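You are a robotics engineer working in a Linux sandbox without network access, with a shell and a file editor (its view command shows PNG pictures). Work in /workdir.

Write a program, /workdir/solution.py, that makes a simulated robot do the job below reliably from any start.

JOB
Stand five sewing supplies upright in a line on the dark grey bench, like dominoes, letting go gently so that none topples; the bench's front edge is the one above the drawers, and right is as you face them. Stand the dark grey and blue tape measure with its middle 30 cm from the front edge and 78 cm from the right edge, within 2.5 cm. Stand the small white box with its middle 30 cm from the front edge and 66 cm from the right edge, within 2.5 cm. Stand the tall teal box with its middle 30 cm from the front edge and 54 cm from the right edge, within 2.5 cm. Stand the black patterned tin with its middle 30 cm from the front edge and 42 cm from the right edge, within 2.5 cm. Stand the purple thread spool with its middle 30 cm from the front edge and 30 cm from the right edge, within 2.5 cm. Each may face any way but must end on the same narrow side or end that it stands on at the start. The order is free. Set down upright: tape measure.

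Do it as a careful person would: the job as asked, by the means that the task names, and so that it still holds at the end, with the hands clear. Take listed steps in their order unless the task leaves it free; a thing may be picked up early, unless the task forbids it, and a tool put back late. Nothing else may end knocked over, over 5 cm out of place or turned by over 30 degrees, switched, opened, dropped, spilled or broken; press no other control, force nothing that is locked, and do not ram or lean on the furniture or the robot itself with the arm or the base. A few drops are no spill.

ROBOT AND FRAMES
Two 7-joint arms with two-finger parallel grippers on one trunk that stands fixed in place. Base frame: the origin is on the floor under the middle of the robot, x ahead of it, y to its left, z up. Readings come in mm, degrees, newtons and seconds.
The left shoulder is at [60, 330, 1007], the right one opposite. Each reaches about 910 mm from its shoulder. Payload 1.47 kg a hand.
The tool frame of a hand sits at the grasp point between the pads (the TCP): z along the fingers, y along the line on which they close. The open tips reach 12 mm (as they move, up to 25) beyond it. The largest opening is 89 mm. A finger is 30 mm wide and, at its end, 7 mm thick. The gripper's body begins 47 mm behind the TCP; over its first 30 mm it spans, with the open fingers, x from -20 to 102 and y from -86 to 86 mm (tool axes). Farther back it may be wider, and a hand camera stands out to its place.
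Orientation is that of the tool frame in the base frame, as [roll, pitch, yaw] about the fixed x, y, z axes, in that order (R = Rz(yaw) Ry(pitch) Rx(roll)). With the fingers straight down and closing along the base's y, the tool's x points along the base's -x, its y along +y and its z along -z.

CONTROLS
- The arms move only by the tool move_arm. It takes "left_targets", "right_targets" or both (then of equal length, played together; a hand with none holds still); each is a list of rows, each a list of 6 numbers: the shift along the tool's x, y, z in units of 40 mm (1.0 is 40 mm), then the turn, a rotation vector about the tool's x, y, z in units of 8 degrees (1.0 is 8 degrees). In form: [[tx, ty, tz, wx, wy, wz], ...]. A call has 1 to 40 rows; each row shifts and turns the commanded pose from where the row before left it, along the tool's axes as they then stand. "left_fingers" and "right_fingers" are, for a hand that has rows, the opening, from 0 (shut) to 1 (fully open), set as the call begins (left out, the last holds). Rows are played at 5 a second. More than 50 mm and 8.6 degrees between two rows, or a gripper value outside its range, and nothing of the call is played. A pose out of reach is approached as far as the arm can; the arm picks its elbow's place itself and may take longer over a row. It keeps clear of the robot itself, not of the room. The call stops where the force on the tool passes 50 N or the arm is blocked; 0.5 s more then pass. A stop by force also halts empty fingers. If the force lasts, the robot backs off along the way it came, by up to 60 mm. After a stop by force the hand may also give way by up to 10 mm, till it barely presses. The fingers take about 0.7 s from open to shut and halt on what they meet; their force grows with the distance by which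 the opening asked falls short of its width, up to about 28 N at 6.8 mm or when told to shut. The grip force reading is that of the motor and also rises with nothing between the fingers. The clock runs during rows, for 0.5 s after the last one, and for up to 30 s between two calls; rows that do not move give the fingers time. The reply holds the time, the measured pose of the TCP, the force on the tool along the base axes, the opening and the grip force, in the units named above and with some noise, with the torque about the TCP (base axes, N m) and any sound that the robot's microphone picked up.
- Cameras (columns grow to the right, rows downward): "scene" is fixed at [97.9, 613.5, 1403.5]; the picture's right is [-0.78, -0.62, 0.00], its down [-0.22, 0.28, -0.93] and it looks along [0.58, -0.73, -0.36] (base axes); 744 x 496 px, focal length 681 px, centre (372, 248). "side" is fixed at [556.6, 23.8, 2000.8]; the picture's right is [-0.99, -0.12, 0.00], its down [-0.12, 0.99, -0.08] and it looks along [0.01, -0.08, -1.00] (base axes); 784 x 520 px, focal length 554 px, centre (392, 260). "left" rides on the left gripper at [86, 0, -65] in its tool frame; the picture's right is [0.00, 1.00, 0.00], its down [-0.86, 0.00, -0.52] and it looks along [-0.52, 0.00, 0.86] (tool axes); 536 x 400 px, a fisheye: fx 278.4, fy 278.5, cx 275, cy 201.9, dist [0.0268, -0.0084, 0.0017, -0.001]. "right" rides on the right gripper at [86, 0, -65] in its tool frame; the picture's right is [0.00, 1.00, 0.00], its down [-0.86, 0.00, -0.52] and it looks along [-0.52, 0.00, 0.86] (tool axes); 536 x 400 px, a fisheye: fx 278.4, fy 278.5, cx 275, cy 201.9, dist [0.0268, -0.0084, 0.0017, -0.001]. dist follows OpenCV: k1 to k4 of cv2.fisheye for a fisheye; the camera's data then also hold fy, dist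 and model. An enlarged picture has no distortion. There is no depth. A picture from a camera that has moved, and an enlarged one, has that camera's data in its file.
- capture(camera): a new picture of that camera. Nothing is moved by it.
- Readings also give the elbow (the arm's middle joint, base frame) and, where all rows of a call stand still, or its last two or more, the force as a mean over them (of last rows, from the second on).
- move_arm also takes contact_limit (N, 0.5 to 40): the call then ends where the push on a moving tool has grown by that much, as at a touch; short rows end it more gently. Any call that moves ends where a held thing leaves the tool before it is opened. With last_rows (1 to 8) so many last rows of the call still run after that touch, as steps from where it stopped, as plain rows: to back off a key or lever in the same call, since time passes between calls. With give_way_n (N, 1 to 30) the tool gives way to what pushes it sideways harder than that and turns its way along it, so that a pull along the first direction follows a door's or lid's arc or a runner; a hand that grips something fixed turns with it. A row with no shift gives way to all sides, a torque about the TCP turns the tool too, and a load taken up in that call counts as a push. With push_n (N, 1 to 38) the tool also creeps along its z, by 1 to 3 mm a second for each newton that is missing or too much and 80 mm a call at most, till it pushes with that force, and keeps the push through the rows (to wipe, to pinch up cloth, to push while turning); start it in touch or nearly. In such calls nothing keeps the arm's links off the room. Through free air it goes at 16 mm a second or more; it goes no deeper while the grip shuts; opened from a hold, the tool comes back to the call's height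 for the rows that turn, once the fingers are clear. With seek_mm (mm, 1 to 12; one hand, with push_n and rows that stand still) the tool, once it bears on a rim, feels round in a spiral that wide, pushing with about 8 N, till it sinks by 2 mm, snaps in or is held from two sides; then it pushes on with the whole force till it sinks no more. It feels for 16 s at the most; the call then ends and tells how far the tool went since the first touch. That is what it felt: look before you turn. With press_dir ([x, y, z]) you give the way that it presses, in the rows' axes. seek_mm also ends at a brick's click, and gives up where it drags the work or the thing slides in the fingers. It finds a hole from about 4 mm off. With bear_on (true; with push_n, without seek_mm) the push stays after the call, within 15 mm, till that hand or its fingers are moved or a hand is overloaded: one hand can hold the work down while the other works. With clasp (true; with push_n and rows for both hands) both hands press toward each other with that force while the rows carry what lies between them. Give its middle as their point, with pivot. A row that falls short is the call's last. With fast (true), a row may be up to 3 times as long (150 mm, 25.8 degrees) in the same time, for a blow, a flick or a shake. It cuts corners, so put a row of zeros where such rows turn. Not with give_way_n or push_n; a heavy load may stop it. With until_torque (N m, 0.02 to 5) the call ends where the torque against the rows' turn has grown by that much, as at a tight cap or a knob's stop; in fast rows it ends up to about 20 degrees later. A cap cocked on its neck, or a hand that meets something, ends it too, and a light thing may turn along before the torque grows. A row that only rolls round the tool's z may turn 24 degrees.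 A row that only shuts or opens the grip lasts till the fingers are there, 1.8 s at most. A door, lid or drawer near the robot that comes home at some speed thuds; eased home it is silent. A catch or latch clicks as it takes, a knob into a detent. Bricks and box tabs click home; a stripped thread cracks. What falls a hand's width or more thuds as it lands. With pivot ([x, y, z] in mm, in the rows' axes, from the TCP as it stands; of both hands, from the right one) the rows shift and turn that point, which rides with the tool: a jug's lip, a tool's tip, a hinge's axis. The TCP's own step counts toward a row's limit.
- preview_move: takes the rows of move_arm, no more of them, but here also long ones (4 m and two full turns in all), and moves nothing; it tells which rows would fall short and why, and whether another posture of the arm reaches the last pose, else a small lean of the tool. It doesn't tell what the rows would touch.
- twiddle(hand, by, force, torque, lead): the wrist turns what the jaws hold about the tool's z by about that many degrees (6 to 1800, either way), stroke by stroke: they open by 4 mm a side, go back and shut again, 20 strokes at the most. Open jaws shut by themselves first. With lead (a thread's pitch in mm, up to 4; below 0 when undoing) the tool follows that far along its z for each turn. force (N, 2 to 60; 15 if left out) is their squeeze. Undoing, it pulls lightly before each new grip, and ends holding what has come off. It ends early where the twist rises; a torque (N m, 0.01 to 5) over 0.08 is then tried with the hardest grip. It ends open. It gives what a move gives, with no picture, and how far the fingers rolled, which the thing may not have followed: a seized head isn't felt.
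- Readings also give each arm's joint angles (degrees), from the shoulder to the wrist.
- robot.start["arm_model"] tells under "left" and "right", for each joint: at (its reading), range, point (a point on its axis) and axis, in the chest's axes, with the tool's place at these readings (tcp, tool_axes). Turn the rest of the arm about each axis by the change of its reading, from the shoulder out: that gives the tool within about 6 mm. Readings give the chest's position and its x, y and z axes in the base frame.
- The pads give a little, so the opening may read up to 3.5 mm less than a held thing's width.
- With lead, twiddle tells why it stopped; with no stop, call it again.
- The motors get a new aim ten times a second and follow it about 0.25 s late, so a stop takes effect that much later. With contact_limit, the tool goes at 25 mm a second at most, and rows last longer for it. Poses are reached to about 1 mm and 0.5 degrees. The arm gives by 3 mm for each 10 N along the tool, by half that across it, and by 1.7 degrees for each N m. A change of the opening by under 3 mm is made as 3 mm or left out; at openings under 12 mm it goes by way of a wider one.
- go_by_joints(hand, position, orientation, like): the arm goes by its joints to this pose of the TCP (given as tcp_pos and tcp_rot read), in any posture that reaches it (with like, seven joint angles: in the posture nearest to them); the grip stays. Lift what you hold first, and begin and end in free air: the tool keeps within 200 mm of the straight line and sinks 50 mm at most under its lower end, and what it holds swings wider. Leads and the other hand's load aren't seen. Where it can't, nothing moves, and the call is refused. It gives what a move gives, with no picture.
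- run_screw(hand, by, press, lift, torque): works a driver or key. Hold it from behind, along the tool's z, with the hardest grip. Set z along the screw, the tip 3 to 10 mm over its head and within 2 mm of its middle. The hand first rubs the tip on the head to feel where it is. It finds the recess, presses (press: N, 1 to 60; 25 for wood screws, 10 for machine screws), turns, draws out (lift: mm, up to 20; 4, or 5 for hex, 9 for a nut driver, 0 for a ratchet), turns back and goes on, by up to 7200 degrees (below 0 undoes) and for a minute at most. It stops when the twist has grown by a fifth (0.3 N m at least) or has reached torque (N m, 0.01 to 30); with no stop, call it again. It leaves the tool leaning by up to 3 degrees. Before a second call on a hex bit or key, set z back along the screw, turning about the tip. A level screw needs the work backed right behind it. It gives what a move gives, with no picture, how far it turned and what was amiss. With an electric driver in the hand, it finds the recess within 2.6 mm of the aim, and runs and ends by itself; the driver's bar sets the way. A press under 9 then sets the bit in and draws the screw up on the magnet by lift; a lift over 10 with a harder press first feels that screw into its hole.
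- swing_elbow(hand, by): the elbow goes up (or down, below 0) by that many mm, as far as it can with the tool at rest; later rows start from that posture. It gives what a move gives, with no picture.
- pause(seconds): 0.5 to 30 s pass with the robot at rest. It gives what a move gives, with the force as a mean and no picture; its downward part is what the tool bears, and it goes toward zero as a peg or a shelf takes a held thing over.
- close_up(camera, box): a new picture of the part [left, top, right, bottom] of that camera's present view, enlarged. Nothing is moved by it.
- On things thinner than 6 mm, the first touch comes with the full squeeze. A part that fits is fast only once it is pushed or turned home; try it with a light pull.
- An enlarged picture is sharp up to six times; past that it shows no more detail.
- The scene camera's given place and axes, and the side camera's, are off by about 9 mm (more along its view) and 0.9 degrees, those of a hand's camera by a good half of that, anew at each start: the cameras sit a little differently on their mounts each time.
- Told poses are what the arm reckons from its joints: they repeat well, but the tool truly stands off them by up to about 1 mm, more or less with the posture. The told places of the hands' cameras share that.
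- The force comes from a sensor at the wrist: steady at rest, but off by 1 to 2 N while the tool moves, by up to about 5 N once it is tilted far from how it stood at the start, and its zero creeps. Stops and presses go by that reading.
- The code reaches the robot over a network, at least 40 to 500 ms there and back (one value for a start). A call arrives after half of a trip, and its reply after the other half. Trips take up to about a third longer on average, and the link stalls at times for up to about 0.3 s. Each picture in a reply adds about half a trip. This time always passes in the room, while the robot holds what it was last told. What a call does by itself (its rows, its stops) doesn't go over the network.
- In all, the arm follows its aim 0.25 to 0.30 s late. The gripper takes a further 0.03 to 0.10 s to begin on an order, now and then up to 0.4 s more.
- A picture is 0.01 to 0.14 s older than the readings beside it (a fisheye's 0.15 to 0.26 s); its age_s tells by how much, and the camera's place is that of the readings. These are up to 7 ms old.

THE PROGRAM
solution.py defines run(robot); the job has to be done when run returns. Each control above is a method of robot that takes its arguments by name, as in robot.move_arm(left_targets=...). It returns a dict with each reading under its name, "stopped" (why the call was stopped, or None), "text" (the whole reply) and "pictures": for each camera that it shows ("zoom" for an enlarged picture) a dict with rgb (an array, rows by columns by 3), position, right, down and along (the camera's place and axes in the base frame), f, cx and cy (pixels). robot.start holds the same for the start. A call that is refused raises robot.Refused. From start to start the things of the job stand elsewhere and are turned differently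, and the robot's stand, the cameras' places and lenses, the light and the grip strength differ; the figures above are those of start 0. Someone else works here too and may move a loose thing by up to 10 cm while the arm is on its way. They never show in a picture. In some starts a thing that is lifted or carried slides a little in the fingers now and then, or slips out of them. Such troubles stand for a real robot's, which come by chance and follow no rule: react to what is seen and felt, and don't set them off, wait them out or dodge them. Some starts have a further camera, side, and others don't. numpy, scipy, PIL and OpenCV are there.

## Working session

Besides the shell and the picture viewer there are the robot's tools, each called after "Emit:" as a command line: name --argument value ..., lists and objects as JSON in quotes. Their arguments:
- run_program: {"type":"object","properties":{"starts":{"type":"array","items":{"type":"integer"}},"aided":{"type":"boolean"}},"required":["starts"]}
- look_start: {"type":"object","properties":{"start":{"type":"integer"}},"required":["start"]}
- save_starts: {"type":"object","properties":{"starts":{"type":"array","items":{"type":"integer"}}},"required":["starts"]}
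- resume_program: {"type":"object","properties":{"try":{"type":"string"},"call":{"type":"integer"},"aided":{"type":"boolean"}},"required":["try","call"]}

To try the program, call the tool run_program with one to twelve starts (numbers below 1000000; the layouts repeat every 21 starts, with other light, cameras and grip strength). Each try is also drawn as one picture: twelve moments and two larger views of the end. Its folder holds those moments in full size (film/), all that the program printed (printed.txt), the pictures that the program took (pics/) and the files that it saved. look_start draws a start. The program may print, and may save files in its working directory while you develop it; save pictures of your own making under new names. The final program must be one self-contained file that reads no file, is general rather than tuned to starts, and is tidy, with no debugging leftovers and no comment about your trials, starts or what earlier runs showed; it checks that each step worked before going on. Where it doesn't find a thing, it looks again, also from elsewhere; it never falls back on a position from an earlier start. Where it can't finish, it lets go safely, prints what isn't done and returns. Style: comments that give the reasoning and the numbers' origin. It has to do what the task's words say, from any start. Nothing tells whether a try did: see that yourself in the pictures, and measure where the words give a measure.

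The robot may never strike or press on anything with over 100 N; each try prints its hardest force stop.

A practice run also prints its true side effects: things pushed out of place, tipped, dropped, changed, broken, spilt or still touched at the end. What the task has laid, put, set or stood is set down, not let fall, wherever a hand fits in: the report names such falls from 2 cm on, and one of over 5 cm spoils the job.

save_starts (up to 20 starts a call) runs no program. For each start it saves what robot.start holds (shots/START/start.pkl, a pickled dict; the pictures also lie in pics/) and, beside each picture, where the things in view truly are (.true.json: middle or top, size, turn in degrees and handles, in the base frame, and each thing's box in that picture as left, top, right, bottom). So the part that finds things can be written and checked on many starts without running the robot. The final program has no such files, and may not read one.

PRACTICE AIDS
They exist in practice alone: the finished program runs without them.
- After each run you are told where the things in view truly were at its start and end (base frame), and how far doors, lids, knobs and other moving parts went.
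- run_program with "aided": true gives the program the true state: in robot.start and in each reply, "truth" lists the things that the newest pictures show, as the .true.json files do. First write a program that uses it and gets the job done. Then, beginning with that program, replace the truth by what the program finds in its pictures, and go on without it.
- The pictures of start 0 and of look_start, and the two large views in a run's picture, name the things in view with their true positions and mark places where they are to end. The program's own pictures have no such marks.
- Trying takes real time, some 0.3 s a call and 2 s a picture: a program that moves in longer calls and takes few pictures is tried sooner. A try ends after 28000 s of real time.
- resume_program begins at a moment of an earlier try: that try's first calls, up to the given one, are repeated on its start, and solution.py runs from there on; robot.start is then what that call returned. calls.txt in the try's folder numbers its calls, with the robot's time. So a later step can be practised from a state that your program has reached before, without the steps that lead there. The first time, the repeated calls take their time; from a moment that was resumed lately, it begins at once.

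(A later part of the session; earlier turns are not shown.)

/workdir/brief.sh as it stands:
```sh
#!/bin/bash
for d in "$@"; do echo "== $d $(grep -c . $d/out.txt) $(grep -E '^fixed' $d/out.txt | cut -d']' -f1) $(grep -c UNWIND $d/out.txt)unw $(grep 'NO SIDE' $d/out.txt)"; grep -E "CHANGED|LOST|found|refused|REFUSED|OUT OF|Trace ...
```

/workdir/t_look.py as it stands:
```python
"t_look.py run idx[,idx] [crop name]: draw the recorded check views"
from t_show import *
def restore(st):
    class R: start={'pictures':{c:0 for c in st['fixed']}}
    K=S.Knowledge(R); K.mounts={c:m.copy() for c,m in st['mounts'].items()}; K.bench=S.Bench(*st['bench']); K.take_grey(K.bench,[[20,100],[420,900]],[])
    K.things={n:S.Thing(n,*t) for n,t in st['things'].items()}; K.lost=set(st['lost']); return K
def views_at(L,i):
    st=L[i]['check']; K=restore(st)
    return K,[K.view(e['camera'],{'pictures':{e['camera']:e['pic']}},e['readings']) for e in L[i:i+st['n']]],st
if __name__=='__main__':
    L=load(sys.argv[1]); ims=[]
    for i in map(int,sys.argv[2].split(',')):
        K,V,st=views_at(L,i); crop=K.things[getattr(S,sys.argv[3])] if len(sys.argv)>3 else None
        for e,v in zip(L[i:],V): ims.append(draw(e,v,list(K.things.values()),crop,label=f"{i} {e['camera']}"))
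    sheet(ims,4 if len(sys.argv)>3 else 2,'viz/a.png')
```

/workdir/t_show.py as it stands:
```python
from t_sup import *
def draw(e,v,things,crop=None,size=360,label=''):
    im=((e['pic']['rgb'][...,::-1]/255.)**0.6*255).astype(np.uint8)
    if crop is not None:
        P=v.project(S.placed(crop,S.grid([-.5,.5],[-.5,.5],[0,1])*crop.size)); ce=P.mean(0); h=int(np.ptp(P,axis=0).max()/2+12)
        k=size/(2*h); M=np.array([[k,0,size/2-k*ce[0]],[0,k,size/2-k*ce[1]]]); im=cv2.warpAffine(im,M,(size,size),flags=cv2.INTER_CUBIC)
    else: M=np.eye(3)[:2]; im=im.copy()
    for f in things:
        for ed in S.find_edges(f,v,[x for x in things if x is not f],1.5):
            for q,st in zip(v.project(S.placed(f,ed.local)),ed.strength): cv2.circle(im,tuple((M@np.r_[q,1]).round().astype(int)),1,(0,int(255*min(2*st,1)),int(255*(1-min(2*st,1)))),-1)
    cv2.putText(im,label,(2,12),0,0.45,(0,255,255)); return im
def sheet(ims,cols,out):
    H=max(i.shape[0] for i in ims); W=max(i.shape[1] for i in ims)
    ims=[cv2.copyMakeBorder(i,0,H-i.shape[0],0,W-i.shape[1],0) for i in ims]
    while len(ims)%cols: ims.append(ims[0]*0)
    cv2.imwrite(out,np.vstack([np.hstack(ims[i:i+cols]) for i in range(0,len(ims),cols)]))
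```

Emit:
run_program --starts '[157,161,164,165,166,167,168,171,172,173,174,175]'

```text
start 157: the program ran to its end; ended at 303 s after 166 calls; force stops 0; side effects: none; picture: runs/017_start157/film.png
truly, at the start (base frame, mm): tape measure middle [610.0, 280.0, 978.0], turned 0.0 degrees; bench top top [910.0, 140.0, 945.0], turned -90.0 degrees; chalk box middle [599.0, 190.0, 970.0], turned 0.0 degrees; pin box middle [553.0, 88.0, 1012.0], turned -90.0 degrees; button tin middle [570.0, -120.0, 1000.0], turned -90.0 degrees; thread spool middle [657.0, -442.0, 966.0], turned -55.0 degrees
truly, at the end (base frame, mm): tape measure middle [738.0, 282.0, 978.0], turned 0.0 degrees; bench top top [910.0, 140.0, 945.0], turned -90.0 degrees; chalk box middle [737.0, 163.0, 970.0], turned 80.0 degrees; pin box middle [736.0, 43.0, 1012.0], turned -90.0 degrees; button tin middle [735.0, -76.0, 1000.0], turned -180.0 degrees; thread spool middle [737.0, -197.0, 966.0], turned -55.0 degrees; hex key middle [750.0, 400.0, 947.0], turned -80.0 degrees
truly, parts that move: right bench drawer slides from 0 (shut) to 340 (open) mm: 0 at the start, 0 to 0 on the way, 0 at the end; knurled clamp knob turns from 0 (shut) to 1584 (open) degrees: 0 at the start, 0 to 0 on the way, 0 at the end; clamp bracket slides from -2 (shut) to 0 (open) mm: 0 at the start, 0 to 0 on the way, 0 at the end; clamp washer slides from 0 (shut) to 6 (open) mm: 0 at the start, 0 to 0 on the way, 0 at the end
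All five stand in line; off by (mm): teal box 0, white box 1, thread spool 1, tape measure 1, black tin 2

start 161: the program ran to its end; ended at 285 s after 165 calls; force stops 0; side effects: none; picture: runs/017_start161/film.png
truly, at the start (base frame, mm): tape measure middle [610.0, 230.0, 978.0], turned 0.0 degrees; bench top top [910.0, 90.0, 945.0], turned -90.0 degrees; chalk box middle [610.0, 110.0, 970.0], turned 0.0 degrees; pin box middle [593.0, -7.0, 1012.0], turned -90.0 degrees; button tin middle [570.0, -170.0, 1000.0], turned -90.0 degrees; thread spool middle [752.0, -349.0, 966.0], turned -123.0 degrees
truly, at the end (base frame, mm): tape measure middle [737.0, 229.0, 978.0], turned 0.0 degrees; bench top top [910.0, 90.0, 945.0], turned -90.0 degrees; chalk box middle [736.0, 110.0, 970.0], turned 90.0 degrees; pin box middle [736.0, -10.0, 1012.0], turned -90.0 degrees; button tin middle [736.0, -130.0, 1000.0], turned 180.0 degrees; thread spool middle [736.0, -251.0, 966.0], turned -121.0 degrees; hex key middle [750.0, 350.0, 947.0], turned -80.0 degrees
truly, parts that move: right bench drawer slides from 0 (shut) to 340 (open) mm: 0 at the start, 0 to 0 on the way, 0 at the end; knurled clamp knob turns from 0 (shut) to 1584 (open) degrees: 0 at the start, 0 to 0 on the way, 0 at the end; clamp bracket slides from -2 (shut) to 0 (open) mm: 0 at the start, 0 to 0 on the way, 0 at the end; left bench drawer slides from 0 (shut) to 340 (open) mm: 0 at the start, 0 to 0 on the way, 0 at the end
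All five stand in line; off by (mm): teal box 1, white box 0, thread spool 2, tape measure 1, black tin 1

start 164: the program ran to its end; ended at 337 s after 201 calls; force stops 0; side effects: none; picture: runs/017_start164/film.png
truly, at the start (base frame, mm): tape measure middle [660.0, 330.0, 978.0], turned 0.0 degrees; bench top top [960.0, 190.0, 945.0], turned -90.0 degrees; chalk box middle [629.0, 209.0, 970.0], turned 0.0 degrees; pin box middle [607.0, 49.0, 1012.0], turned -90.0 degrees; button tin middle [620.0, -70.0, 1000.0], turned -90.0 degrees; thread spool middle [544.0, -48.0, 966.0], turned -171.0 degrees
truly, at the end (base frame, mm): tape measure middle [787.0, 331.0, 978.0], turned 0.0 degrees; bench top top [960.0, 190.0, 945.0], turned -90.0 degrees; chalk box middle [788.0, 210.0, 970.0], turned 90.0 degrees; pin box middle [786.0, 90.0, 1012.0], turned -90.0 degrees; button tin middle [785.0, -30.0, 1000.0], turned 180.0 degrees; thread spool middle [778.0, -151.0, 966.0], turned -171.0 degrees
truly, parts that move: right bench drawer slides from 0 (shut) to 340 (open) mm: 0 at the start, 0 to 0 on the way, 0 at the end; knurled clamp knob turns from 0 (shut) to 1584 (open) degrees: 0 at the start, 0 to 0 on the way, 0 at the end; left bench drawer slides from 0 (shut) to 340 (open) mm: 0 at the start, 0 to 0 on the way, 0 at the end; clamp bracket slides from -2 (shut) to 0 (open) mm: 0 at the start, 0 to 0 on the way, 0 at the end; clamp washer slides from 0 (shut) to 6 (open) mm: 0 at the start, 0 to 0 on the way, 0 at the end
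All five stand in line; off by (mm): teal box 1, white box 2, thread spool 8, tape measure 2, black tin 2

start 165: the program ran to its end; ended at 262 s after 150 calls; force stops 0; side effects: none; picture: runs/017_start165/film.png
truly, at the start (base frame, mm): tape measure middle [660.0, 280.0, 978.0], turned 0.0 degrees; bench top top [960.0, 140.0, 945.0], turned -90.0 degrees; chalk box middle [664.0, 134.0, 970.0], turned 0.0 degrees; pin box middle [645.0, 34.0, 1012.0], turned -90.0 degrees; button tin middle [620.0, -120.0, 1000.0], turned -90.0 degrees; thread spool middle [704.0, -406.0, 966.0], turned 114.0 degrees
truly, at the end (base frame, mm): tape measure middle [786.0, 282.0, 978.0], turned 0.0 degrees; bench top top [960.0, 140.0, 945.0], turned -90.0 degrees; chalk box middle [787.0, 161.0, 970.0], turned 90.0 degrees; pin box middle [786.0, 41.0, 1012.0], turned -90.0 degrees; button tin middle [786.0, -79.0, 1000.0], turned 180.0 degrees; thread spool middle [786.0, -198.0, 966.0], turned 117.0 degrees
truly, parts that move: right bench drawer slides from 0 (shut) to 340 (open) mm: 0 at the start, 0 to 0 on the way, 0 at the end; knurled clamp knob turns from 0 (shut) to 1584 (open) degrees: 0 at the start, 0 to 0 on the way, 0 at the end; left bench drawer slides from 0 (shut) to 340 (open) mm: 0 at the start, 0 to 0 on the way, 0 at the end; clamp bracket slides from -2 (shut) to 0 (open) mm: 0 at the start, 0 to 0 on the way, 0 at the end; clamp washer slides from 0 (shut) to 6 (open) mm: 0 at the start, 0 to 0 on the way, 0 at the end
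All five stand in line; off by (mm): teal box 1, white box 1, thread spool 1, tape measure 1, black tin 0

start 166: the program ran to its end; ended at 334 s after 232 calls; force stops 0; side effects: none; picture: runs/017_start166/film.png
truly, at the start (base frame, mm): tape measure middle [610.0, 280.0, 978.0], turned 0.0 degrees; bench top top [910.0, 140.0, 945.0], turned -90.0 degrees; chalk box middle [607.0, 135.0, 970.0], turned 0.0 degrees; pin box middle [570.0, 20.0, 1012.0], turned -90.0 degrees; button tin middle [570.0, -120.0, 1000.0], turned -90.0 degrees; thread spool middle [460.0, -313.0, 966.0], turned 48.0 degrees
truly, at the end (base frame, mm): tape measure middle [738.0, 282.0, 978.0], turned 0.0 degrees; bench top top [910.0, 140.0, 945.0], turned -90.0 degrees; chalk box middle [739.0, 162.0, 970.0], turned 90.0 degrees; pin box middle [737.0, 42.0, 1012.0], turned -89.0 degrees; button tin middle [737.0, -79.0, 1000.0], turned 180.0 degrees; thread spool middle [736.0, -199.0, 966.0], turned -23.0 degrees; hex key middle [750.0, 400.0, 947.0], turned -80.0 degrees
truly, parts that move: right bench drawer slides from 0 (shut) to 340 (open) mm: 0 at the start, 0 to 0 on the way, 0 at the end; knurled clamp knob turns from 0 (shut) to 1584 (open) degrees: 0 at the start, 0 to 0 on the way, 0 at the end; clamp bracket slides from -2 (shut) to 0 (open) mm: 0 at the start, 0 to 0 on the way, 0 at the end; left bench drawer slides from 0 (shut) to 340 (open) mm: 0 at the start, 0 to 0 on the way, 0 at the end; clamp washer slides from 0 (shut) to 6 (open) mm: 0 at the start, 0 to 0 on the way, 0 at the end; needle up and down key slides from 0 (shut) to 2 (open) mm: -0 at the start, -0 to -0 on the way, -0 at the end
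All five stand in line; off by (mm): teal box 1, white box 3, thread spool 0, tape measure 1, black tin 1

start 167: the program ran to its end; ended at 262 s after 167 calls; force stops 0; side effects: none; picture: runs/017_start167/film.png
truly, at the start (base frame, mm): tape measure middle [610.0, 230.0, 978.0], turned 0.0 degrees; bench top top [910.0, 90.0, 945.0], turned -90.0 degrees; chalk box middle [629.0, 96.0, 970.0], turned 0.0 degrees; pin box middle [605.0, -50.0, 1012.0], turned -90.0 degrees; button tin middle [570.0, -170.0, 1000.0], turned -90.0 degrees; thread spool middle [714.0, -397.0, 966.0], turned 100.0 degrees; right bench drawer middle [625.0, -194.0, 847.0], slid to 0.0 (shut 0.0, open 340.0)
truly, at the end (base frame, mm): tape measure middle [736.0, 229.0, 978.0], turned 0.0 degrees; bench top top [910.0, 90.0, 945.0], turned -90.0 degrees; chalk box middle [736.0, 109.0, 970.0], turned 90.0 degrees; pin box middle [736.0, -10.0, 1012.0], turned -90.0 degrees; button tin middle [736.0, -131.0, 1000.0], turned -180.0 degrees; thread spool middle [734.0, -250.0, 966.0], turned 103.0 degrees; hex key middle [750.0, 350.0, 947.0], turned -80.0 degrees
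truly, parts that move: right bench drawer slides from 0 (shut) to 340 (open) mm: 0 at the start, 0 to 0 on the way, 0 at the end; knurled clamp knob turns from 0 (shut) to 1584 (open) degrees: 0 at the start, 0 to 0 on the way, 0 at the end; clamp bracket slides from -2 (shut) to 0 (open) mm: 0 at the start, 0 to 0 on the way, 0 at the end; left bench drawer slides from 0 (shut) to 340 (open) mm: 0 at the start, 0 to 0 on the way, 0 at the end; clamp washer slides from 0 (shut) to 6 (open) mm: 0 at the start, 0 to 0 on the way, 0 at the end; single stitch key slides from 0 (shut) to 2 (open) mm: -0 at the start, -0 to -0 on the way, -0 at the end
All five stand in line; off by (mm): teal box 1, white box 1, thread spool 0, tape measure 0, black tin 1

start 168: the program ran to its end; ended at 272 s after 163 calls; force stops 0; side effects: none; picture: runs/017_start168/film.png
truly, at the start (base frame, mm): tape measure middle [660.0, 230.0, 978.0], turned 0.0 degrees; bench top top [960.0, 90.0, 945.0], turned -90.0 degrees; chalk box middle [667.0, 84.0, 970.0], turned 0.0 degrees; pin box middle [620.0, -30.0, 1012.0], turned -90.0 degrees; button tin middle [620.0, -170.0, 1000.0], turned -90.0 degrees; thread spool middle [792.0, -400.0, 966.0], turned -108.0 degrees
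truly, at the end (base frame, mm): tape measure middle [787.0, 232.0, 978.0], turned 0.0 degrees; bench top top [960.0, 90.0, 945.0], turned -90.0 degrees; chalk box middle [788.0, 111.0, 970.0], turned 90.0 degrees; pin box middle [786.0, -8.0, 1012.0], turned -90.0 degrees; button tin middle [784.0, -128.0, 1000.0], turned -180.0 degrees; thread spool middle [786.0, -248.0, 966.0], turned -111.0 degrees
truly, parts that move: right bench drawer slides from 0 (shut) to 340 (open) mm: 0 at the start, 0 to 0 on the way, 0 at the end; knurled clamp knob turns from 0 (shut) to 1584 (open) degrees: 0 at the start, 0 to 0 on the way, 0 at the end; left bench drawer slides from 0 (shut) to 340 (open) mm: 0 at the start, 0 to 0 on the way, 0 at the end; clamp bracket slides from -2 (shut) to 0 (open) mm: 0 at the start, 0 to 0 on the way, 0 at the end; clamp washer slides from 0 (shut) to 6 (open) mm: 0 at the start, 0 to 0 on the way, 0 at the end
All five stand in line; off by (mm): teal box 1, white box 3, thread spool 1, tape measure 1, black tin 2

start 171: the program ran to its end; ended at 250 s after 166 calls; force stops 0; side effects: none; picture: runs/017_start171/film.png
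truly, at the start (base frame, mm): tape measure middle [610.0, 280.0, 978.0], turned 0.0 degrees; bench top top [910.0, 140.0, 945.0], turned -90.0 degrees; chalk box middle [625.0, 132.0, 970.0], turned 0.0 degrees; pin box middle [583.0, 26.0, 1012.0], turned -90.0 degrees; button tin middle [570.0, -120.0, 1000.0], turned -90.0 degrees; thread spool middle [810.0, -234.0, 966.0], turned 151.0 degrees
truly, at the end (base frame, mm): tape measure middle [737.0, 280.0, 978.0], turned 0.0 degrees; bench top top [910.0, 140.0, 945.0], turned -90.0 degrees; chalk box middle [736.0, 160.0, 970.0], turned 89.0 degrees; pin box middle [735.0, 39.0, 1012.0], turned -90.0 degrees; button tin middle [735.0, -79.0, 1000.0], turned -180.0 degrees; thread spool middle [736.0, -200.0, 966.0], turned 152.0 degrees; hex key middle [750.0, 400.0, 947.0], turned -80.0 degrees
truly, parts that move: right bench drawer slides from 0 (shut) to 340 (open) mm: 0 at the start, 0 to 0 on the way, 0 at the end; knurled clamp knob turns from 0 (shut) to 1584 (open) degrees: 0 at the start, 0 to 0 on the way, 0 at the end; left bench drawer slides from 0 (shut) to 340 (open) mm: 0 at the start, 0 to 0 on the way, 0 at the end; clamp bracket slides from -2 (shut) to 0 (open) mm: 0 at the start, 0 to 0 on the way, 0 at the end
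All five stand in line; off by (mm): teal box 2, white box 1, thread spool 1, tape measure 1, black tin 2

start 172: the program ran to its end; ended at 317 s after 174 calls; force stops 0; side effects: none; picture: runs/017_start172/film.png
truly, at the start (base frame, mm): tape measure middle [610.0, 330.0, 978.0], turned 0.0 degrees; bench top top [910.0, 190.0, 945.0], turned -90.0 degrees; chalk box middle [592.0, 206.0, 970.0], turned 0.0 degrees; pin box middle [533.0, 87.0, 1012.0], turned -90.0 degrees; button tin middle [570.0, -70.0, 1000.0], turned -90.0 degrees; thread spool middle [496.0, -8.0, 966.0], turned -91.0 degrees; right bench drawer middle [625.0, -94.0, 847.0], slid to 0.0 (shut 0.0, open 340.0)
truly, at the end (base frame, mm): tape measure middle [738.0, 332.0, 978.0], turned 0.0 degrees; bench top top [910.0, 190.0, 945.0], turned -90.0 degrees; chalk box middle [737.0, 211.0, 970.0], turned 90.0 degrees; pin box middle [736.0, 91.0, 1012.0], turned -91.0 degrees; button tin middle [735.0, -30.0, 1000.0], turned 179.0 degrees; thread spool middle [728.0, -149.0, 966.0], turned -118.0 degrees; hex key middle [750.0, 450.0, 947.0], turned -80.0 degrees
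truly, parts that move: right bench drawer slides from 0 (shut) to 340 (open) mm: 0 at the start, 0 to 0 on the way, 0 at the end; knurled clamp knob turns from 0 (shut) to 1584 (open) degrees: 0 at the start, 0 to 0 on the way, 0 at the end; left bench drawer slides from 0 (shut) to 340 (open) mm: 0 at the start, 0 to 0 on the way, 0 at the end; clamp bracket slides from -2 (shut) to 0 (open) mm: 0 at the start, 0 to 0 on the way, 0 at the end; clamp washer slides from 0 (shut) to 6 (open) mm: 0 at the start, 0 to 0 on the way, 0 at the end
All five stand in line; off by (mm): teal box 2, white box 1, thread spool 8, tape measure 2, black tin 1

start 173: the program ran to its end; ended at 269 s after 150 calls; force stops 0; side effects: none; picture: runs/017_start173/film.png
truly, at the start (base frame, mm): tape measure middle [610.0, 330.0, 978.0], turned 0.0 degrees; bench top top [910.0, 190.0, 945.0], turned -90.0 degrees; chalk box middle [618.0, 159.0, 970.0], turned 0.0 degrees; pin box middle [567.0, 48.0, 1012.0], turned -90.0 degrees; button tin middle [570.0, -70.0, 1000.0], turned -90.0 degrees; thread spool middle [491.0, -146.0, 966.0], turned -41.0 degrees; right bench drawer middle [625.0, -94.0, 847.0], slid to 0.0 (shut 0.0, open 340.0)
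truly, at the end (base frame, mm): tape measure middle [737.0, 331.0, 978.0], turned 0.0 degrees; bench top top [910.0, 190.0, 945.0], turned -90.0 degrees; chalk box middle [736.0, 211.0, 970.0], turned 90.0 degrees; pin box middle [735.0, 91.0, 1012.0], turned -90.0 degrees; button tin middle [736.0, -30.0, 1000.0], turned -180.0 degrees; thread spool middle [736.0, -150.0, 966.0], turned -78.0 degrees; hex key middle [750.0, 450.0, 947.0], turned -80.0 degrees
truly, parts that move: right bench drawer slides from 0 (shut) to 340 (open) mm: 0 at the start, 0 to 0 on the way, 0 at the end; knurled clamp knob turns from 0 (shut) to 1584 (open) degrees: 0 at the start, 0 to 0 on the way, 0 at the end; left bench drawer slides from 0 (shut) to 340 (open) mm: 0 at the start, 0 to 0 on the way, 0 at the end; clamp bracket slides from -2 (shut) to 0 (open) mm: 0 at the start, 0 to 0 on the way, 0 at the end; clamp washer slides from 0 (shut) to 6 (open) mm: 0 at the start, 0 to 0 on the way, 0 at the end
All five stand in line; off by (mm): teal box 0, white box 1, thread spool 2, tape measure 1, black tin 1

start 174: the program ran to its end; ended at 329 s after 150 calls; force stops 0; side effects: none; picture: runs/017_start174/film.png
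truly, at the start (base frame, mm): tape measure middle [660.0, 280.0, 978.0], turned 0.0 degrees; bench top top [960.0, 140.0, 945.0], turned -90.0 degrees; chalk box middle [674.0, 150.0, 970.0], turned 0.0 degrees; pin box middle [634.0, 46.0, 1012.0], turned -90.0 degrees; button tin middle [620.0, -120.0, 1000.0], turned -90.0 degrees; thread spool middle [733.0, -353.0, 966.0], turned 47.0 degrees
truly, at the end (base frame, mm): tape measure middle [787.0, 280.0, 978.0], turned 0.0 degrees; bench top top [960.0, 140.0, 945.0], turned -90.0 degrees; chalk box middle [785.0, 159.0, 970.0], turned 90.0 degrees; pin box middle [785.0, 40.0, 1012.0], turned -90.0 degrees; button tin middle [785.0, -79.0, 1000.0], turned -180.0 degrees; thread spool middle [786.0, -200.0, 966.0], turned 45.0 degrees
truly, parts that move: right bench drawer slides from 0 (shut) to 340 (open) mm: 0 at the start, 0 to 0 on the way, 0 at the end; left bench drawer slides from 0 (shut) to 340 (open) mm: 0 at the start, 0 to 0 on the way, 0 at the end; knurled clamp knob turns from 0 (shut) to 1584 (open) degrees: 0 at the start, 0 to 0 on the way, 0 at the end; clamp bracket slides from -2 (shut) to 0 (open) mm: 0 at the start, 0 to 0 on the way, 0 at the end
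All five stand in line; off by (mm): teal box 1, white box 2, thread spool 1, tape measure 2, black tin 0

start 175: the program ran to its end; ended at 260 s after 162 calls; force stops 0; side effects: none; picture: runs/017_start175/film.png
truly, at the start (base frame, mm): tape measure middle [610.0, 230.0, 978.0], turned 0.0 degrees; bench top top [910.0, 90.0, 945.0], turned -90.0 degrees; chalk box middle [594.0, 152.0, 970.0], turned 0.0 degrees; pin box middle [544.0, -9.0, 1012.0], turned -90.0 degrees; button tin middle [570.0, -170.0, 1000.0], turned -90.0 degrees; thread spool middle [575.0, -510.0, 966.0], turned -157.0 degrees
truly, at the end (base frame, mm): tape measure middle [738.0, 230.0, 978.0], turned 1.0 degrees; bench top top [910.0, 90.0, 945.0], turned -90.0 degrees; chalk box middle [735.0, 109.0, 970.0], turned 90.0 degrees; pin box middle [735.0, -7.0, 1012.0], turned -90.0 degrees; button tin middle [735.0, -128.0, 1000.0], turned -180.0 degrees; thread spool middle [736.0, -248.0, 966.0], turned -156.0 degrees; hex key middle [750.0, 350.0, 947.0], turned -80.0 degrees
truly, parts that move: right bench drawer slides from 0 (shut) to 340 (open) mm: 0 at the start, 0 to 0 on the way, 0 at the end; knurled clamp knob turns from 0 (shut) to 1584 (open) degrees: 0 at the start, 0 to 0 on the way, 0 at the end; clamp bracket slides from -2 (shut) to 0 (open) mm: 0 at the start, 0 to 0 on the way, 0 at the end; left bench drawer slides from 0 (shut) to 340 (open) mm: 0 at the start, 0 to 0 on the way, 0 at the end; clamp washer slides from 0 (shut) to 6 (open) mm: 0 at the start, 0 to 0 on the way, 0 at the end
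All five stand in line; off by (mm): teal box 3, white box 2, thread spool 2, tape measure 2, black tin 2
```

```bash
cd /workdir; ./brief.sh runs/017_*; cut -c1-190 runs/017_start166/out.txt; grep -A14 "^thread" runs/017_start164/out.txt | cut -c1-190
```

```text
== runs/017_start157 45 fixed ['scene', 'side' 0unw 
== runs/017_start161 44 fixed ['scene', 'side' 0unw 
== runs/017_start164 66 fixed ['scene' 0unw NO SIDE CAMERA
  check#22 white box tol=6.0 ok=False CHANGED whi by 57.5mm -3deg  [tea1.00/0.3 whi1.00/1.9 thr0.00/0.0 tap1.00/1.0 bla0.00/0.0] 0.4s
  put: miss 16.2 tea(770,91,0) whi(788,210,-0) thr(779,-152,1) tap(788,331,0) bla(785,-30,-1)
  check#54 teal box tol=6.0 ok=False CHANGED bla by 8.1mm 4deg  [tea0.96/1.2 whi1.00/3.0 thr0.00/0.0 tap0.96/3.1 bla0.86/1.2] 0.7s
  refused plan teal box left [ 770.   91. 1058.    0.   30.] [ 786.   90. 1058.   -0.   30.]
  check#63 None tol=None ok=False CHANGED bla by 6.5mm -4deg  [tea1.00/1.6 whi0.99/3.0 thr0.99/2.0 tap0.93/3.8 bla0.92/2.9] 0.1s
== runs/017_start165 46 fixed ['scene' 0unw NO SIDE CAMERA
== runs/017_start166 68 fixed ['scene', 'side' 1unw 
  check#27 white box tol=6.0 ok=False CHANGED whi by 71.6mm 1deg  [tea0.92/0.5 whi1.00/1.7 thr0.00/0.0 tap0.00/0.0 bla0.00/0.0] 0.4s
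  put: miss 15.6 tea(571,19,180) whi(740,161,-0) thr(722,-199,-6) tap(738,281,-0) bla(737,-79,-1)
  put: miss 19.0 tea(718,41,180) whi(740,161,-0) thr(737,-200,-1) tap(738,281,-0) bla(737,-79,-1)
== runs/017_start167 46 fixed ['scene', 'side' 0unw 
== runs/017_start168 50 fixed ['scene' 1unw NO SIDE CAMERA
  check#22 white box tol=6.0 ok=False CHANGED whi by 96.8mm -1deg  [tea1.00/0.5 whi1.00/2.0 thr0.00/0.0 tap1.00/0.1 bla0.00/0.0] 0.4s
== runs/017_start171 44 fixed ['scene', 'side' 0unw 
== runs/017_start172 57 fixed ['scene' 0unw NO SIDE CAMERA
  put: miss 17.2 tea(533,86,180) whi(719,211,-0) thr(496,-8,-8) tap(738,331,0) bla(570,-70,90)
== runs/017_start173 45 fixed ['scene' 0unw NO SIDE CAMERA
== runs/017_start174 46 fixed ['scene' 0unw NO SIDE CAMERA
== runs/017_start175 50 fixed ['scene' 1unw NO SIDE CAMERA
  check#29 thread spool tol=6.0 ok=False CHANGED thr by 69.8mm -5deg  [tea0.00/0.0 whi0.00/0.0 thr1.00/2.0 tap0.00/0.0 bla0.00/0.0] 0.1s
sketch True Bench(x=np.float64(440.48151537332603), y=np.float64(-500.1444565029053), z=np.float64(941.4669898780605), yaw=np.float64(0.0)) tea(577,17,1) 0.9s
measure True (437.2882953347101, -499.67883715958504, 946.0108633331214, 0.02844300243424218) 0.87 tea(571,19,180) whi(607,135,90) thr(461,-313,-2) tap(610,280,-0) bla(570,-120,90) set() 0.9
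fixed ['scene', 'side'] {'left': [-0.4, 6.6, 2.8, -0.3, 0.2, -0.3], 'right': [-2.9, -0.2, -9.4, -0.3, -0.3, -0.5], 'scene': [-10.5, -7.0, -0.9, -0.2, -0.3, 0.5], 'side': [-5.5, -0.9, -1.3, -
tape measure left t=55.9 pick [610. 280. 988.  -0.  25.] place [737. 280. 988.   0.  25.] cost 13 vias 0 lift 10 3.2s
  check#14 tape measure tol=2.5 ok=True   [tea1.00/1.7 whi1.00/4.1 thr1.00/3.1 tap0.95/5.4 bla0.97/3.1] 1.0s
  check#17 tape measure tol=6.0 ok=True   [tea1.00/0.2 whi1.00/2.0 thr0.00/0.0 tap0.97/3.0 bla0.00/0.0] 0.6s
  check#18 tape measure tol=6.0 ok=True   [tea1.00/1.2 whi0.96/3.1 thr1.00/3.1 tap0.81/3.4 bla0.97/3.1] 0.7s
  pick True width 32.0
   stop t=95.3 left tcp=[738.1, 280.5, 988.2] w=32.0 F=[-0.3, 0.4, -0.6] lim=3 stopped in row 13 (left hand): the force
  check#21 tape measure tol=0.0 ok=False tap by 0.6mm -0deg  [tea1.00/1.6 whi1.00/3.4 thr1.00/3.1 tap0.98/5.5 bla0.97/3.1] 1.0s
  put: miss 1.4 tea(571,19,180) whi(607,135,90) thr(461,-313,-2) tap(738,281,-0) bla(570,-120,90)
white box left t=100.9 pick [607. 135. 978. -90.  25.] place [737. 160. 978.   0.  25.] cost 17 vias 0 lift 10 2.1s
  check#24 white box tol=2.5 ok=True   [tea0.99/1.7 whi1.00/4.1 thr1.00/3.1 tap0.98/2.7 bla0.97/3.1] 1.0s
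  check#27 white box tol=6.0 ok=False CHANGED whi by 71.6mm 1deg  [tea0.92/0.5 whi1.00/1.7 thr0.00/0.0 tap0.00/0.0 bla0.00/0.0] 0.4s
  pick False width 73.7
white box left t=118.4 pick [678. 123. 978. -89.  25.] place [737. 160. 978.   0.  25.] cost 16 vias 0 lift 10 2.0s
  check#28 white box tol=2.5 ok=True   [tea1.00/1.8 whi1.00/4.8 thr1.00/3.1 tap0.97/2.8 bla0.97/3.1] 1.3s
  check#31 white box tol=6.0 ok=True   [tea0.94/0.4 whi1.00/2.0 thr0.00/0.0 tap1.00/0.6 bla0.00/0.0] 0.6s
  check#32 white box tol=6.0 ok=True   [tea0.97/1.5 whi0.92/2.5 thr1.00/3.1 tap0.98/1.3 bla0.97/3.1] 0.9s
  pick True width 49.5
   stop t=145.7 left tcp=[737.1, 160.4, 989.1] w=49.1 F=[0.0, 0.1, 1.1] lim=3 stopped in row 5 (left hand): the force 
   stop t=147.1 left tcp=[737.1, 160.4, 989.1] w=49.1 F=[0.3, 0.0, 1.0] lim=3 stopped in row 4 (left hand): the force 
  check#35 white box tol=0.0 ok=False whi by 2.6mm 0deg  [tea1.00/1.6 whi1.00/4.6 thr1.00/3.1 tap0.98/3.3 bla0.96/3.8] 0.9s
  put: miss 2.8 tea(571,19,180) whi(740,161,-0) thr(461,-313,-2) tap(738,281,-0) bla(570,-120,90)
black tin right t=159.2 pick [ 570. -120. 1030.   90.   25.] place [ 737.  -80. 1030.    0.   25.] cost 23 vias 0 lift 10 1.4s
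  check#38 black tin tol=2.5 ok=True   [tea1.00/1.5 whi1.00/2.8 thr0.99/3.0 tap0.97/2.3 bla0.97/4.0] 0.5s
  check#41 black tin tol=6.0 ok=True   [tea1.00/0.3 whi0.00/0.0 thr1.00/0.3 tap0.00/0.0 bla0.92/2.0] 0.3s
  check#42 black tin tol=6.0 ok=True   [tea1.00/1.3 whi1.00/2.8 thr1.00/2.0 tap0.98/2.3 bla0.86/2.2] 0.5s
  pick True width 60.1
   stop t=184.7 right tcp=[737.3, -78.8, 1031.2] w=60.1 F=[0.4, 0.3, -1.7] lim=3 stopped in row 13 (right hand): the forc
  check#45 black tin tol=0.0 ok=False bla by 0.7mm -1deg  [tea1.00/0.8 whi1.00/4.7 thr1.00/3.1 tap0.99/3.3 bla0.85/4.4] 0.5s
  put: miss 1.0 tea(571,19,180) whi(740,161,-0) thr(461,-313,-2) tap(738,281,-0) bla(737,-79,-1)
thread spool right t=189.6 pick [ 461. -313.  980.   58.   25.] place [ 737. -200.  980.    0.   25.] cost 27 vias 0 lift 10 0.8s
  check#48 thread spool tol=2.5 ok=True   [tea1.00/1.3 whi1.00/2.8 thr1.00/5.1 tap0.98/2.3 bla0.79/3.1] 0.2s
  check#51 thread spool tol=6.0 ok=True   [tea0.00/0.0 whi0.00/0.0 thr1.00/2.0 tap0.00/0.0 bla0.00/0.0] 0.1s
  check#52 thread spool tol=6.0 ok=True   [tea1.00/1.3 whi1.00/2.8 thr0.96/2.0 tap0.98/2.3 bla0.79/3.1] 0.2s
  pick True width 27.3
   stop t=218.8 right tcp=[736.9, -197.9, 988.8] w=26.9 F=[1.1, 0.2, 0.8] lim=3 stopped in row 4 (right hand): the force
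   stop t=220.2 right tcp=[737.3, -198.2, 988.8] w=26.9 F=[0.7, 0.5, 0.9] lim=3 stopped in row 4 (right hand): the force
  check#55 thread spool tol=0.0 ok=False thr by 15.7mm -7deg  [tea1.00/1.4 whi1.00/3.6 thr1.00/3.8 tap0.98/2.3 bla0.76/5.1] 0.2s
  put: miss 15.6 tea(571,19,180) whi(740,161,-0) thr(722,-199,-6) tap(738,281,-0) bla(737,-79,-1)
  UNWIND right [108.2, 21.2, -157.2, 96.1, 26.8, 86.4, -46.9] -> [-3.4, -22.1, -25.2, 97.4, 2.6, 80.5, -28.6] 234.4 [429.6, -550.3, 1250.0] [-180.0, -25.1, -0.1]
thread spool right t=236.8 pick [ 722. -199.  980.   14.   25.] place [ 737. -200.  980.    0.   25.] cost 20 vias 0 lift 10 1.1s
  check#58 thread spool tol=2.5 ok=True   [tea1.00/1.5 whi1.00/3.6 thr1.00/3.8 tap0.98/2.3 bla0.77/5.1] 0.2s
  check#61 thread spool tol=6.0 ok=True   [tea1.00/0.1 whi0.00/0.0 thr0.95/2.0 tap0.00/0.0 bla0.81/1.0] 0.1s
  check#62 thread spool tol=6.0 ok=True   [tea1.00/0.9 whi1.00/2.8 thr0.98/2.6 tap0.97/2.3 bla0.83/3.2] 0.2s
  pick True width 27.3
   stop t=261.8 right tcp=[737.3, -199.4, 980.0] w=27.3 F=[0.6, 0.4, 0.8] lim=3 stopped in row 15 (right hand): the forc
  check#65 thread spool tol=0.0 ok=False thr by 0.5mm -1deg  [tea1.00/1.4 whi1.00/3.6 thr1.00/3.6 tap0.98/2.3 bla0.77/5.1] 0.2s
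  put: miss 0.4 tea(571,19,180) whi(740,161,-0) thr(737,-200,-1) tap(738,281,-0) bla(737,-79,-1)
teal box left t=272.1 pick [ 571.   19. 1059.    0.   30.] place [ 737.   40. 1059.    0.   30.] cost 26 vias 0 lift 10 0.2s
  check#68 teal box tol=2.5 ok=True   [tea1.00/2.0 whi1.00/4.2 thr1.00/4.3 tap0.96/3.9 bla0.81/4.1] 0.5s
  check#71 teal box tol=6.0 ok=True   [tea1.00/1.0 whi1.00/1.5 thr0.99/1.6 tap0.95/1.7 bla0.97/1.0] 0.2s
  check#72 teal box tol=6.0 ok=True   [tea0.96/1.3 whi1.00/4.2 thr1.00/3.3 tap0.98/3.3 bla0.80/4.0] 0.6s
  pick True width 60.1
   stop t=295.9 left tcp=[736.2, 40.1, 1068.7] w=60.1 F=[-0.3, 0.1, 1.8] lim=3 stopped in row 4 (left hand): the force 
   stop t=297.4 left tcp=[736.0, 40.2, 1068.7] w=60.1 F=[0.3, -0.1, 0.9] lim=3 stopped in row 5 (left hand): the force 
  check#75 teal box tol=0.0 ok=False tea by 17.9mm 0deg  [tea1.00/1.7 whi0.99/2.9 thr0.99/4.3 tap0.96/4.0 bla0.85/4.8] 0.5s
  put: miss 19.0 tea(718,41,180) whi(740,161,-0) thr(737,-200,-1) tap(738,281,-0) bla(737,-79,-1)
teal box left t=301.5 pick [ 718.   41. 1059.    0.   30.] place [ 737.   40. 1059.    0.   30.] cost 23 vias 0 lift 10 0.1s
  check#78 teal box tol=2.5 ok=True   [tea1.00/1.8 whi0.98/3.3 thr0.99/4.3 tap0.96/4.0 bla0.86/5.0] 0.5s
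  check#81 teal box tol=6.0 ok=True   [tea1.00/1.0 whi0.99/2.0 thr0.98/1.5 tap0.95/2.0 bla0.96/1.8] 0.3s
  check#82 teal box tol=6.0 ok=True   [tea0.95/1.1 whi1.00/2.7 thr1.00/2.7 tap0.98/3.4 bla0.83/4.1] 0.5s
  pick True width 60.1
   stop t=320.0 left tcp=[737.1, 40.2, 1058.7] w=60.1 F=[-0.4, 0.5, 0.6] lim=3 stopped in row 13 (left hand): the force
  check#85 teal box tol=0.0 ok=False tea by 0.9mm 0deg  [tea1.00/1.8 whi0.98/2.5 thr0.99/4.3 tap0.96/4.0 bla0.83/4.8] 0.5s
  put: miss 0.9 tea(738,41,1) whi(740,161,-0) thr(737,-200,-1) tap(738,281,-0) bla(737,-79,-1)
  check#88 None tol=None ok=True   [tea1.00/2.3 whi1.00/3.4 thr0.99/4.5 tap0.94/4.3 bla0.84/5.5] 0.1s
thread spool right t=206.6 pick [544. -48. 979.   8.  25.] place [ 786. -150.  979.   -0.   25.] cost 25 vias 2 lift 10 1.2s
  check#37 thread spool tol=2.5 ok=True   [tea0.99/1.4 whi1.00/1.3 thr0.98/3.3 tap0.96/1.7 bla0.98/1.4] 0.2s
  check#39 thread spool tol=6.0 ok=True   [tea1.00/0.4 whi0.00/0.0 thr1.00/2.0 tap0.00/0.0 bla0.00/0.0] 0.1s
  check#40 thread spool tol=6.0 ok=True   [tea0.99/1.1 whi1.00/1.3 thr0.98/2.0 tap0.96/1.7 bla0.99/1.3] 0.1s
  pick True width 27.3
   stop t=236.9 right tcp=[785.2, -151.4, 988.1] w=27.3 F=[-0.5, 0.6, 0.1] lim=3 stopped in row 6 (right hand): the force
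   stop t=238.6 right tcp=[785.2, -151.5, 988.1] w=27.3 F=[-0.6, 0.6, 0.3] lim=3 stopped in row 5 (right hand): the force
  check#42 thread spool tol=0.0 ok=False thr by 6.6mm 1deg  [tea1.00/1.3 whi1.00/1.8 thr1.00/2.0 tap0.96/1.7 bla0.91/3.3] 0.1s
  put: miss 7.7 tea(608,49,-0) whi(788,210,-0) thr(779,-152,1) tap(788,331,0) bla(785,-30,-1)
teal box left t=249.4 pick [ 608.   49. 1058.   -0.   30.] place [ 786.   90. 1058.   -0.   30.] cost 32 vias 0 lift 10 0.1s
  check#44 teal box tol=2.5 ok=True   [tea0.98/1.7 whi1.00/2.9 thr0.99/1.8 tap0.96/3.2 bla0.94/2.2] 0.4s
  check#46 teal box tol=6.0 ok=True   [tea1.00/1.0 whi1.00/1.5 thr0.98/1.9 tap0.98/1.5 bla0.86/0.9] 0.2s
  check#47 teal box tol=6.0 ok=True   [tea0.91/1.3 whi1.00/2.8 thr0.96/1.1 tap0.97/2.5 bla0.97/2.2] 0.4s
  pick True width 60.1
   stop t=274.2 left tcp=[785.8, 90.9, 1069.7] w=60.1 F=[-0.3, 0.3, 1.1] lim=3 stopped in row 4 (left hand): the force 
```

```bash
cd /workdir && tail -22 runs/017_start164/out.txt | cut -c1-190; python t_look.py 017_start164 54,56
```

```text
  check#47 teal box tol=6.0 ok=True   [tea0.91/1.3 whi1.00/2.8 thr0.96/1.1 tap0.97/2.5 bla0.97/2.2] 0.4s
  pick True width 60.1
   stop t=274.2 left tcp=[785.8, 90.9, 1069.7] w=60.1 F=[-0.3, 0.3, 1.1] lim=3 stopped in row 4 (left hand): the force 
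   stop t=275.9 left tcp=[785.2, 91.0, 1069.5] w=60.1 F=[-0.6, 0.6, 0.6] lim=3 stopped in row 5 (left hand): the force 
  check#49 teal box tol=0.0 ok=False tea by 15.0mm 0deg  [tea1.00/1.6 whi0.99/3.3 thr0.97/1.5 tap0.95/3.7 bla0.78/2.3] 0.4s
  put: miss 16.2 tea(770,91,0) whi(788,210,-0) thr(779,-152,1) tap(788,331,0) bla(785,-30,-1)
teal box left t=280.7 pick [ 770.   91. 1058.    0.   30.] place [ 786.   90. 1058.   -0.   30.] cost 28 vias 0 lift 10 0.1s
  check#51 teal box tol=2.5 ok=True   [tea1.00/1.6 whi0.98/3.3 thr0.96/1.5 tap0.95/3.7 bla0.78/2.4] 0.4s
  check#53 teal box tol=6.0 ok=True   [tea1.00/1.0 whi0.95/2.0 thr0.95/1.5 tap0.96/2.0 bla0.73/1.8] 0.2s
  check#54 teal box tol=6.0 ok=False CHANGED bla by 8.1mm 4deg  [tea0.96/1.2 whi1.00/3.0 thr0.00/0.0 tap0.96/3.1 bla0.86/1.2] 0.7s
  pick False width 84.4
  refused plan teal box left [ 770.   91. 1058.    0.   30.] [ 786.   90. 1058.   -0.   30.]
teal box left t=297.1 pick [ 770.   91. 1062.    0.   35.] place [ 786.   90. 1062.   -0.   35.] cost 27 vias 0 lift 10 0.1s
  check#56 teal box tol=2.5 ok=True   [tea1.00/1.6 whi0.98/3.3 thr0.97/1.7 tap0.95/3.6 bla0.72/2.1] 0.4s
  check#58 teal box tol=6.0 ok=True   [tea1.00/1.0 whi0.95/2.0 thr0.96/1.6 tap0.95/2.0 bla0.61/1.8] 0.2s
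  check#59 teal box tol=6.0 ok=True   [tea0.97/1.1 whi1.00/2.9 thr0.00/0.0 tap0.97/3.4 bla0.66/1.5] 0.6s
  pick True width 60.1
   stop t=317.6 left tcp=[786.0, 90.5, 1062.3] w=60.1 F=[-0.6, 0.7, -0.7] lim=3 stopped in row 14 (left hand): the force
  check#61 teal box tol=0.0 ok=False tea by 0.4mm 0deg  [tea1.00/1.5 whi0.98/3.2 thr0.97/1.7 tap0.95/3.6 bla0.69/2.2] 0.4s
  put: miss 0.6 tea(786,91,0) whi(788,210,-0) thr(779,-152,1) tap(788,331,0) bla(782,-23,3)
  check#63 None tol=None ok=False CHANGED bla by 6.5mm -4deg  [tea1.00/1.6 whi0.99/3.0 thr0.99/2.0 tap0.93/3.8 bla0.92/2.9] 0.1s
  check#66 None tol=None ok=True   [tea1.00/1.6 whi0.99/3.0 thr0.99/2.0 tap0.92/3.8 bla0.92/2.9] 0.1s
```

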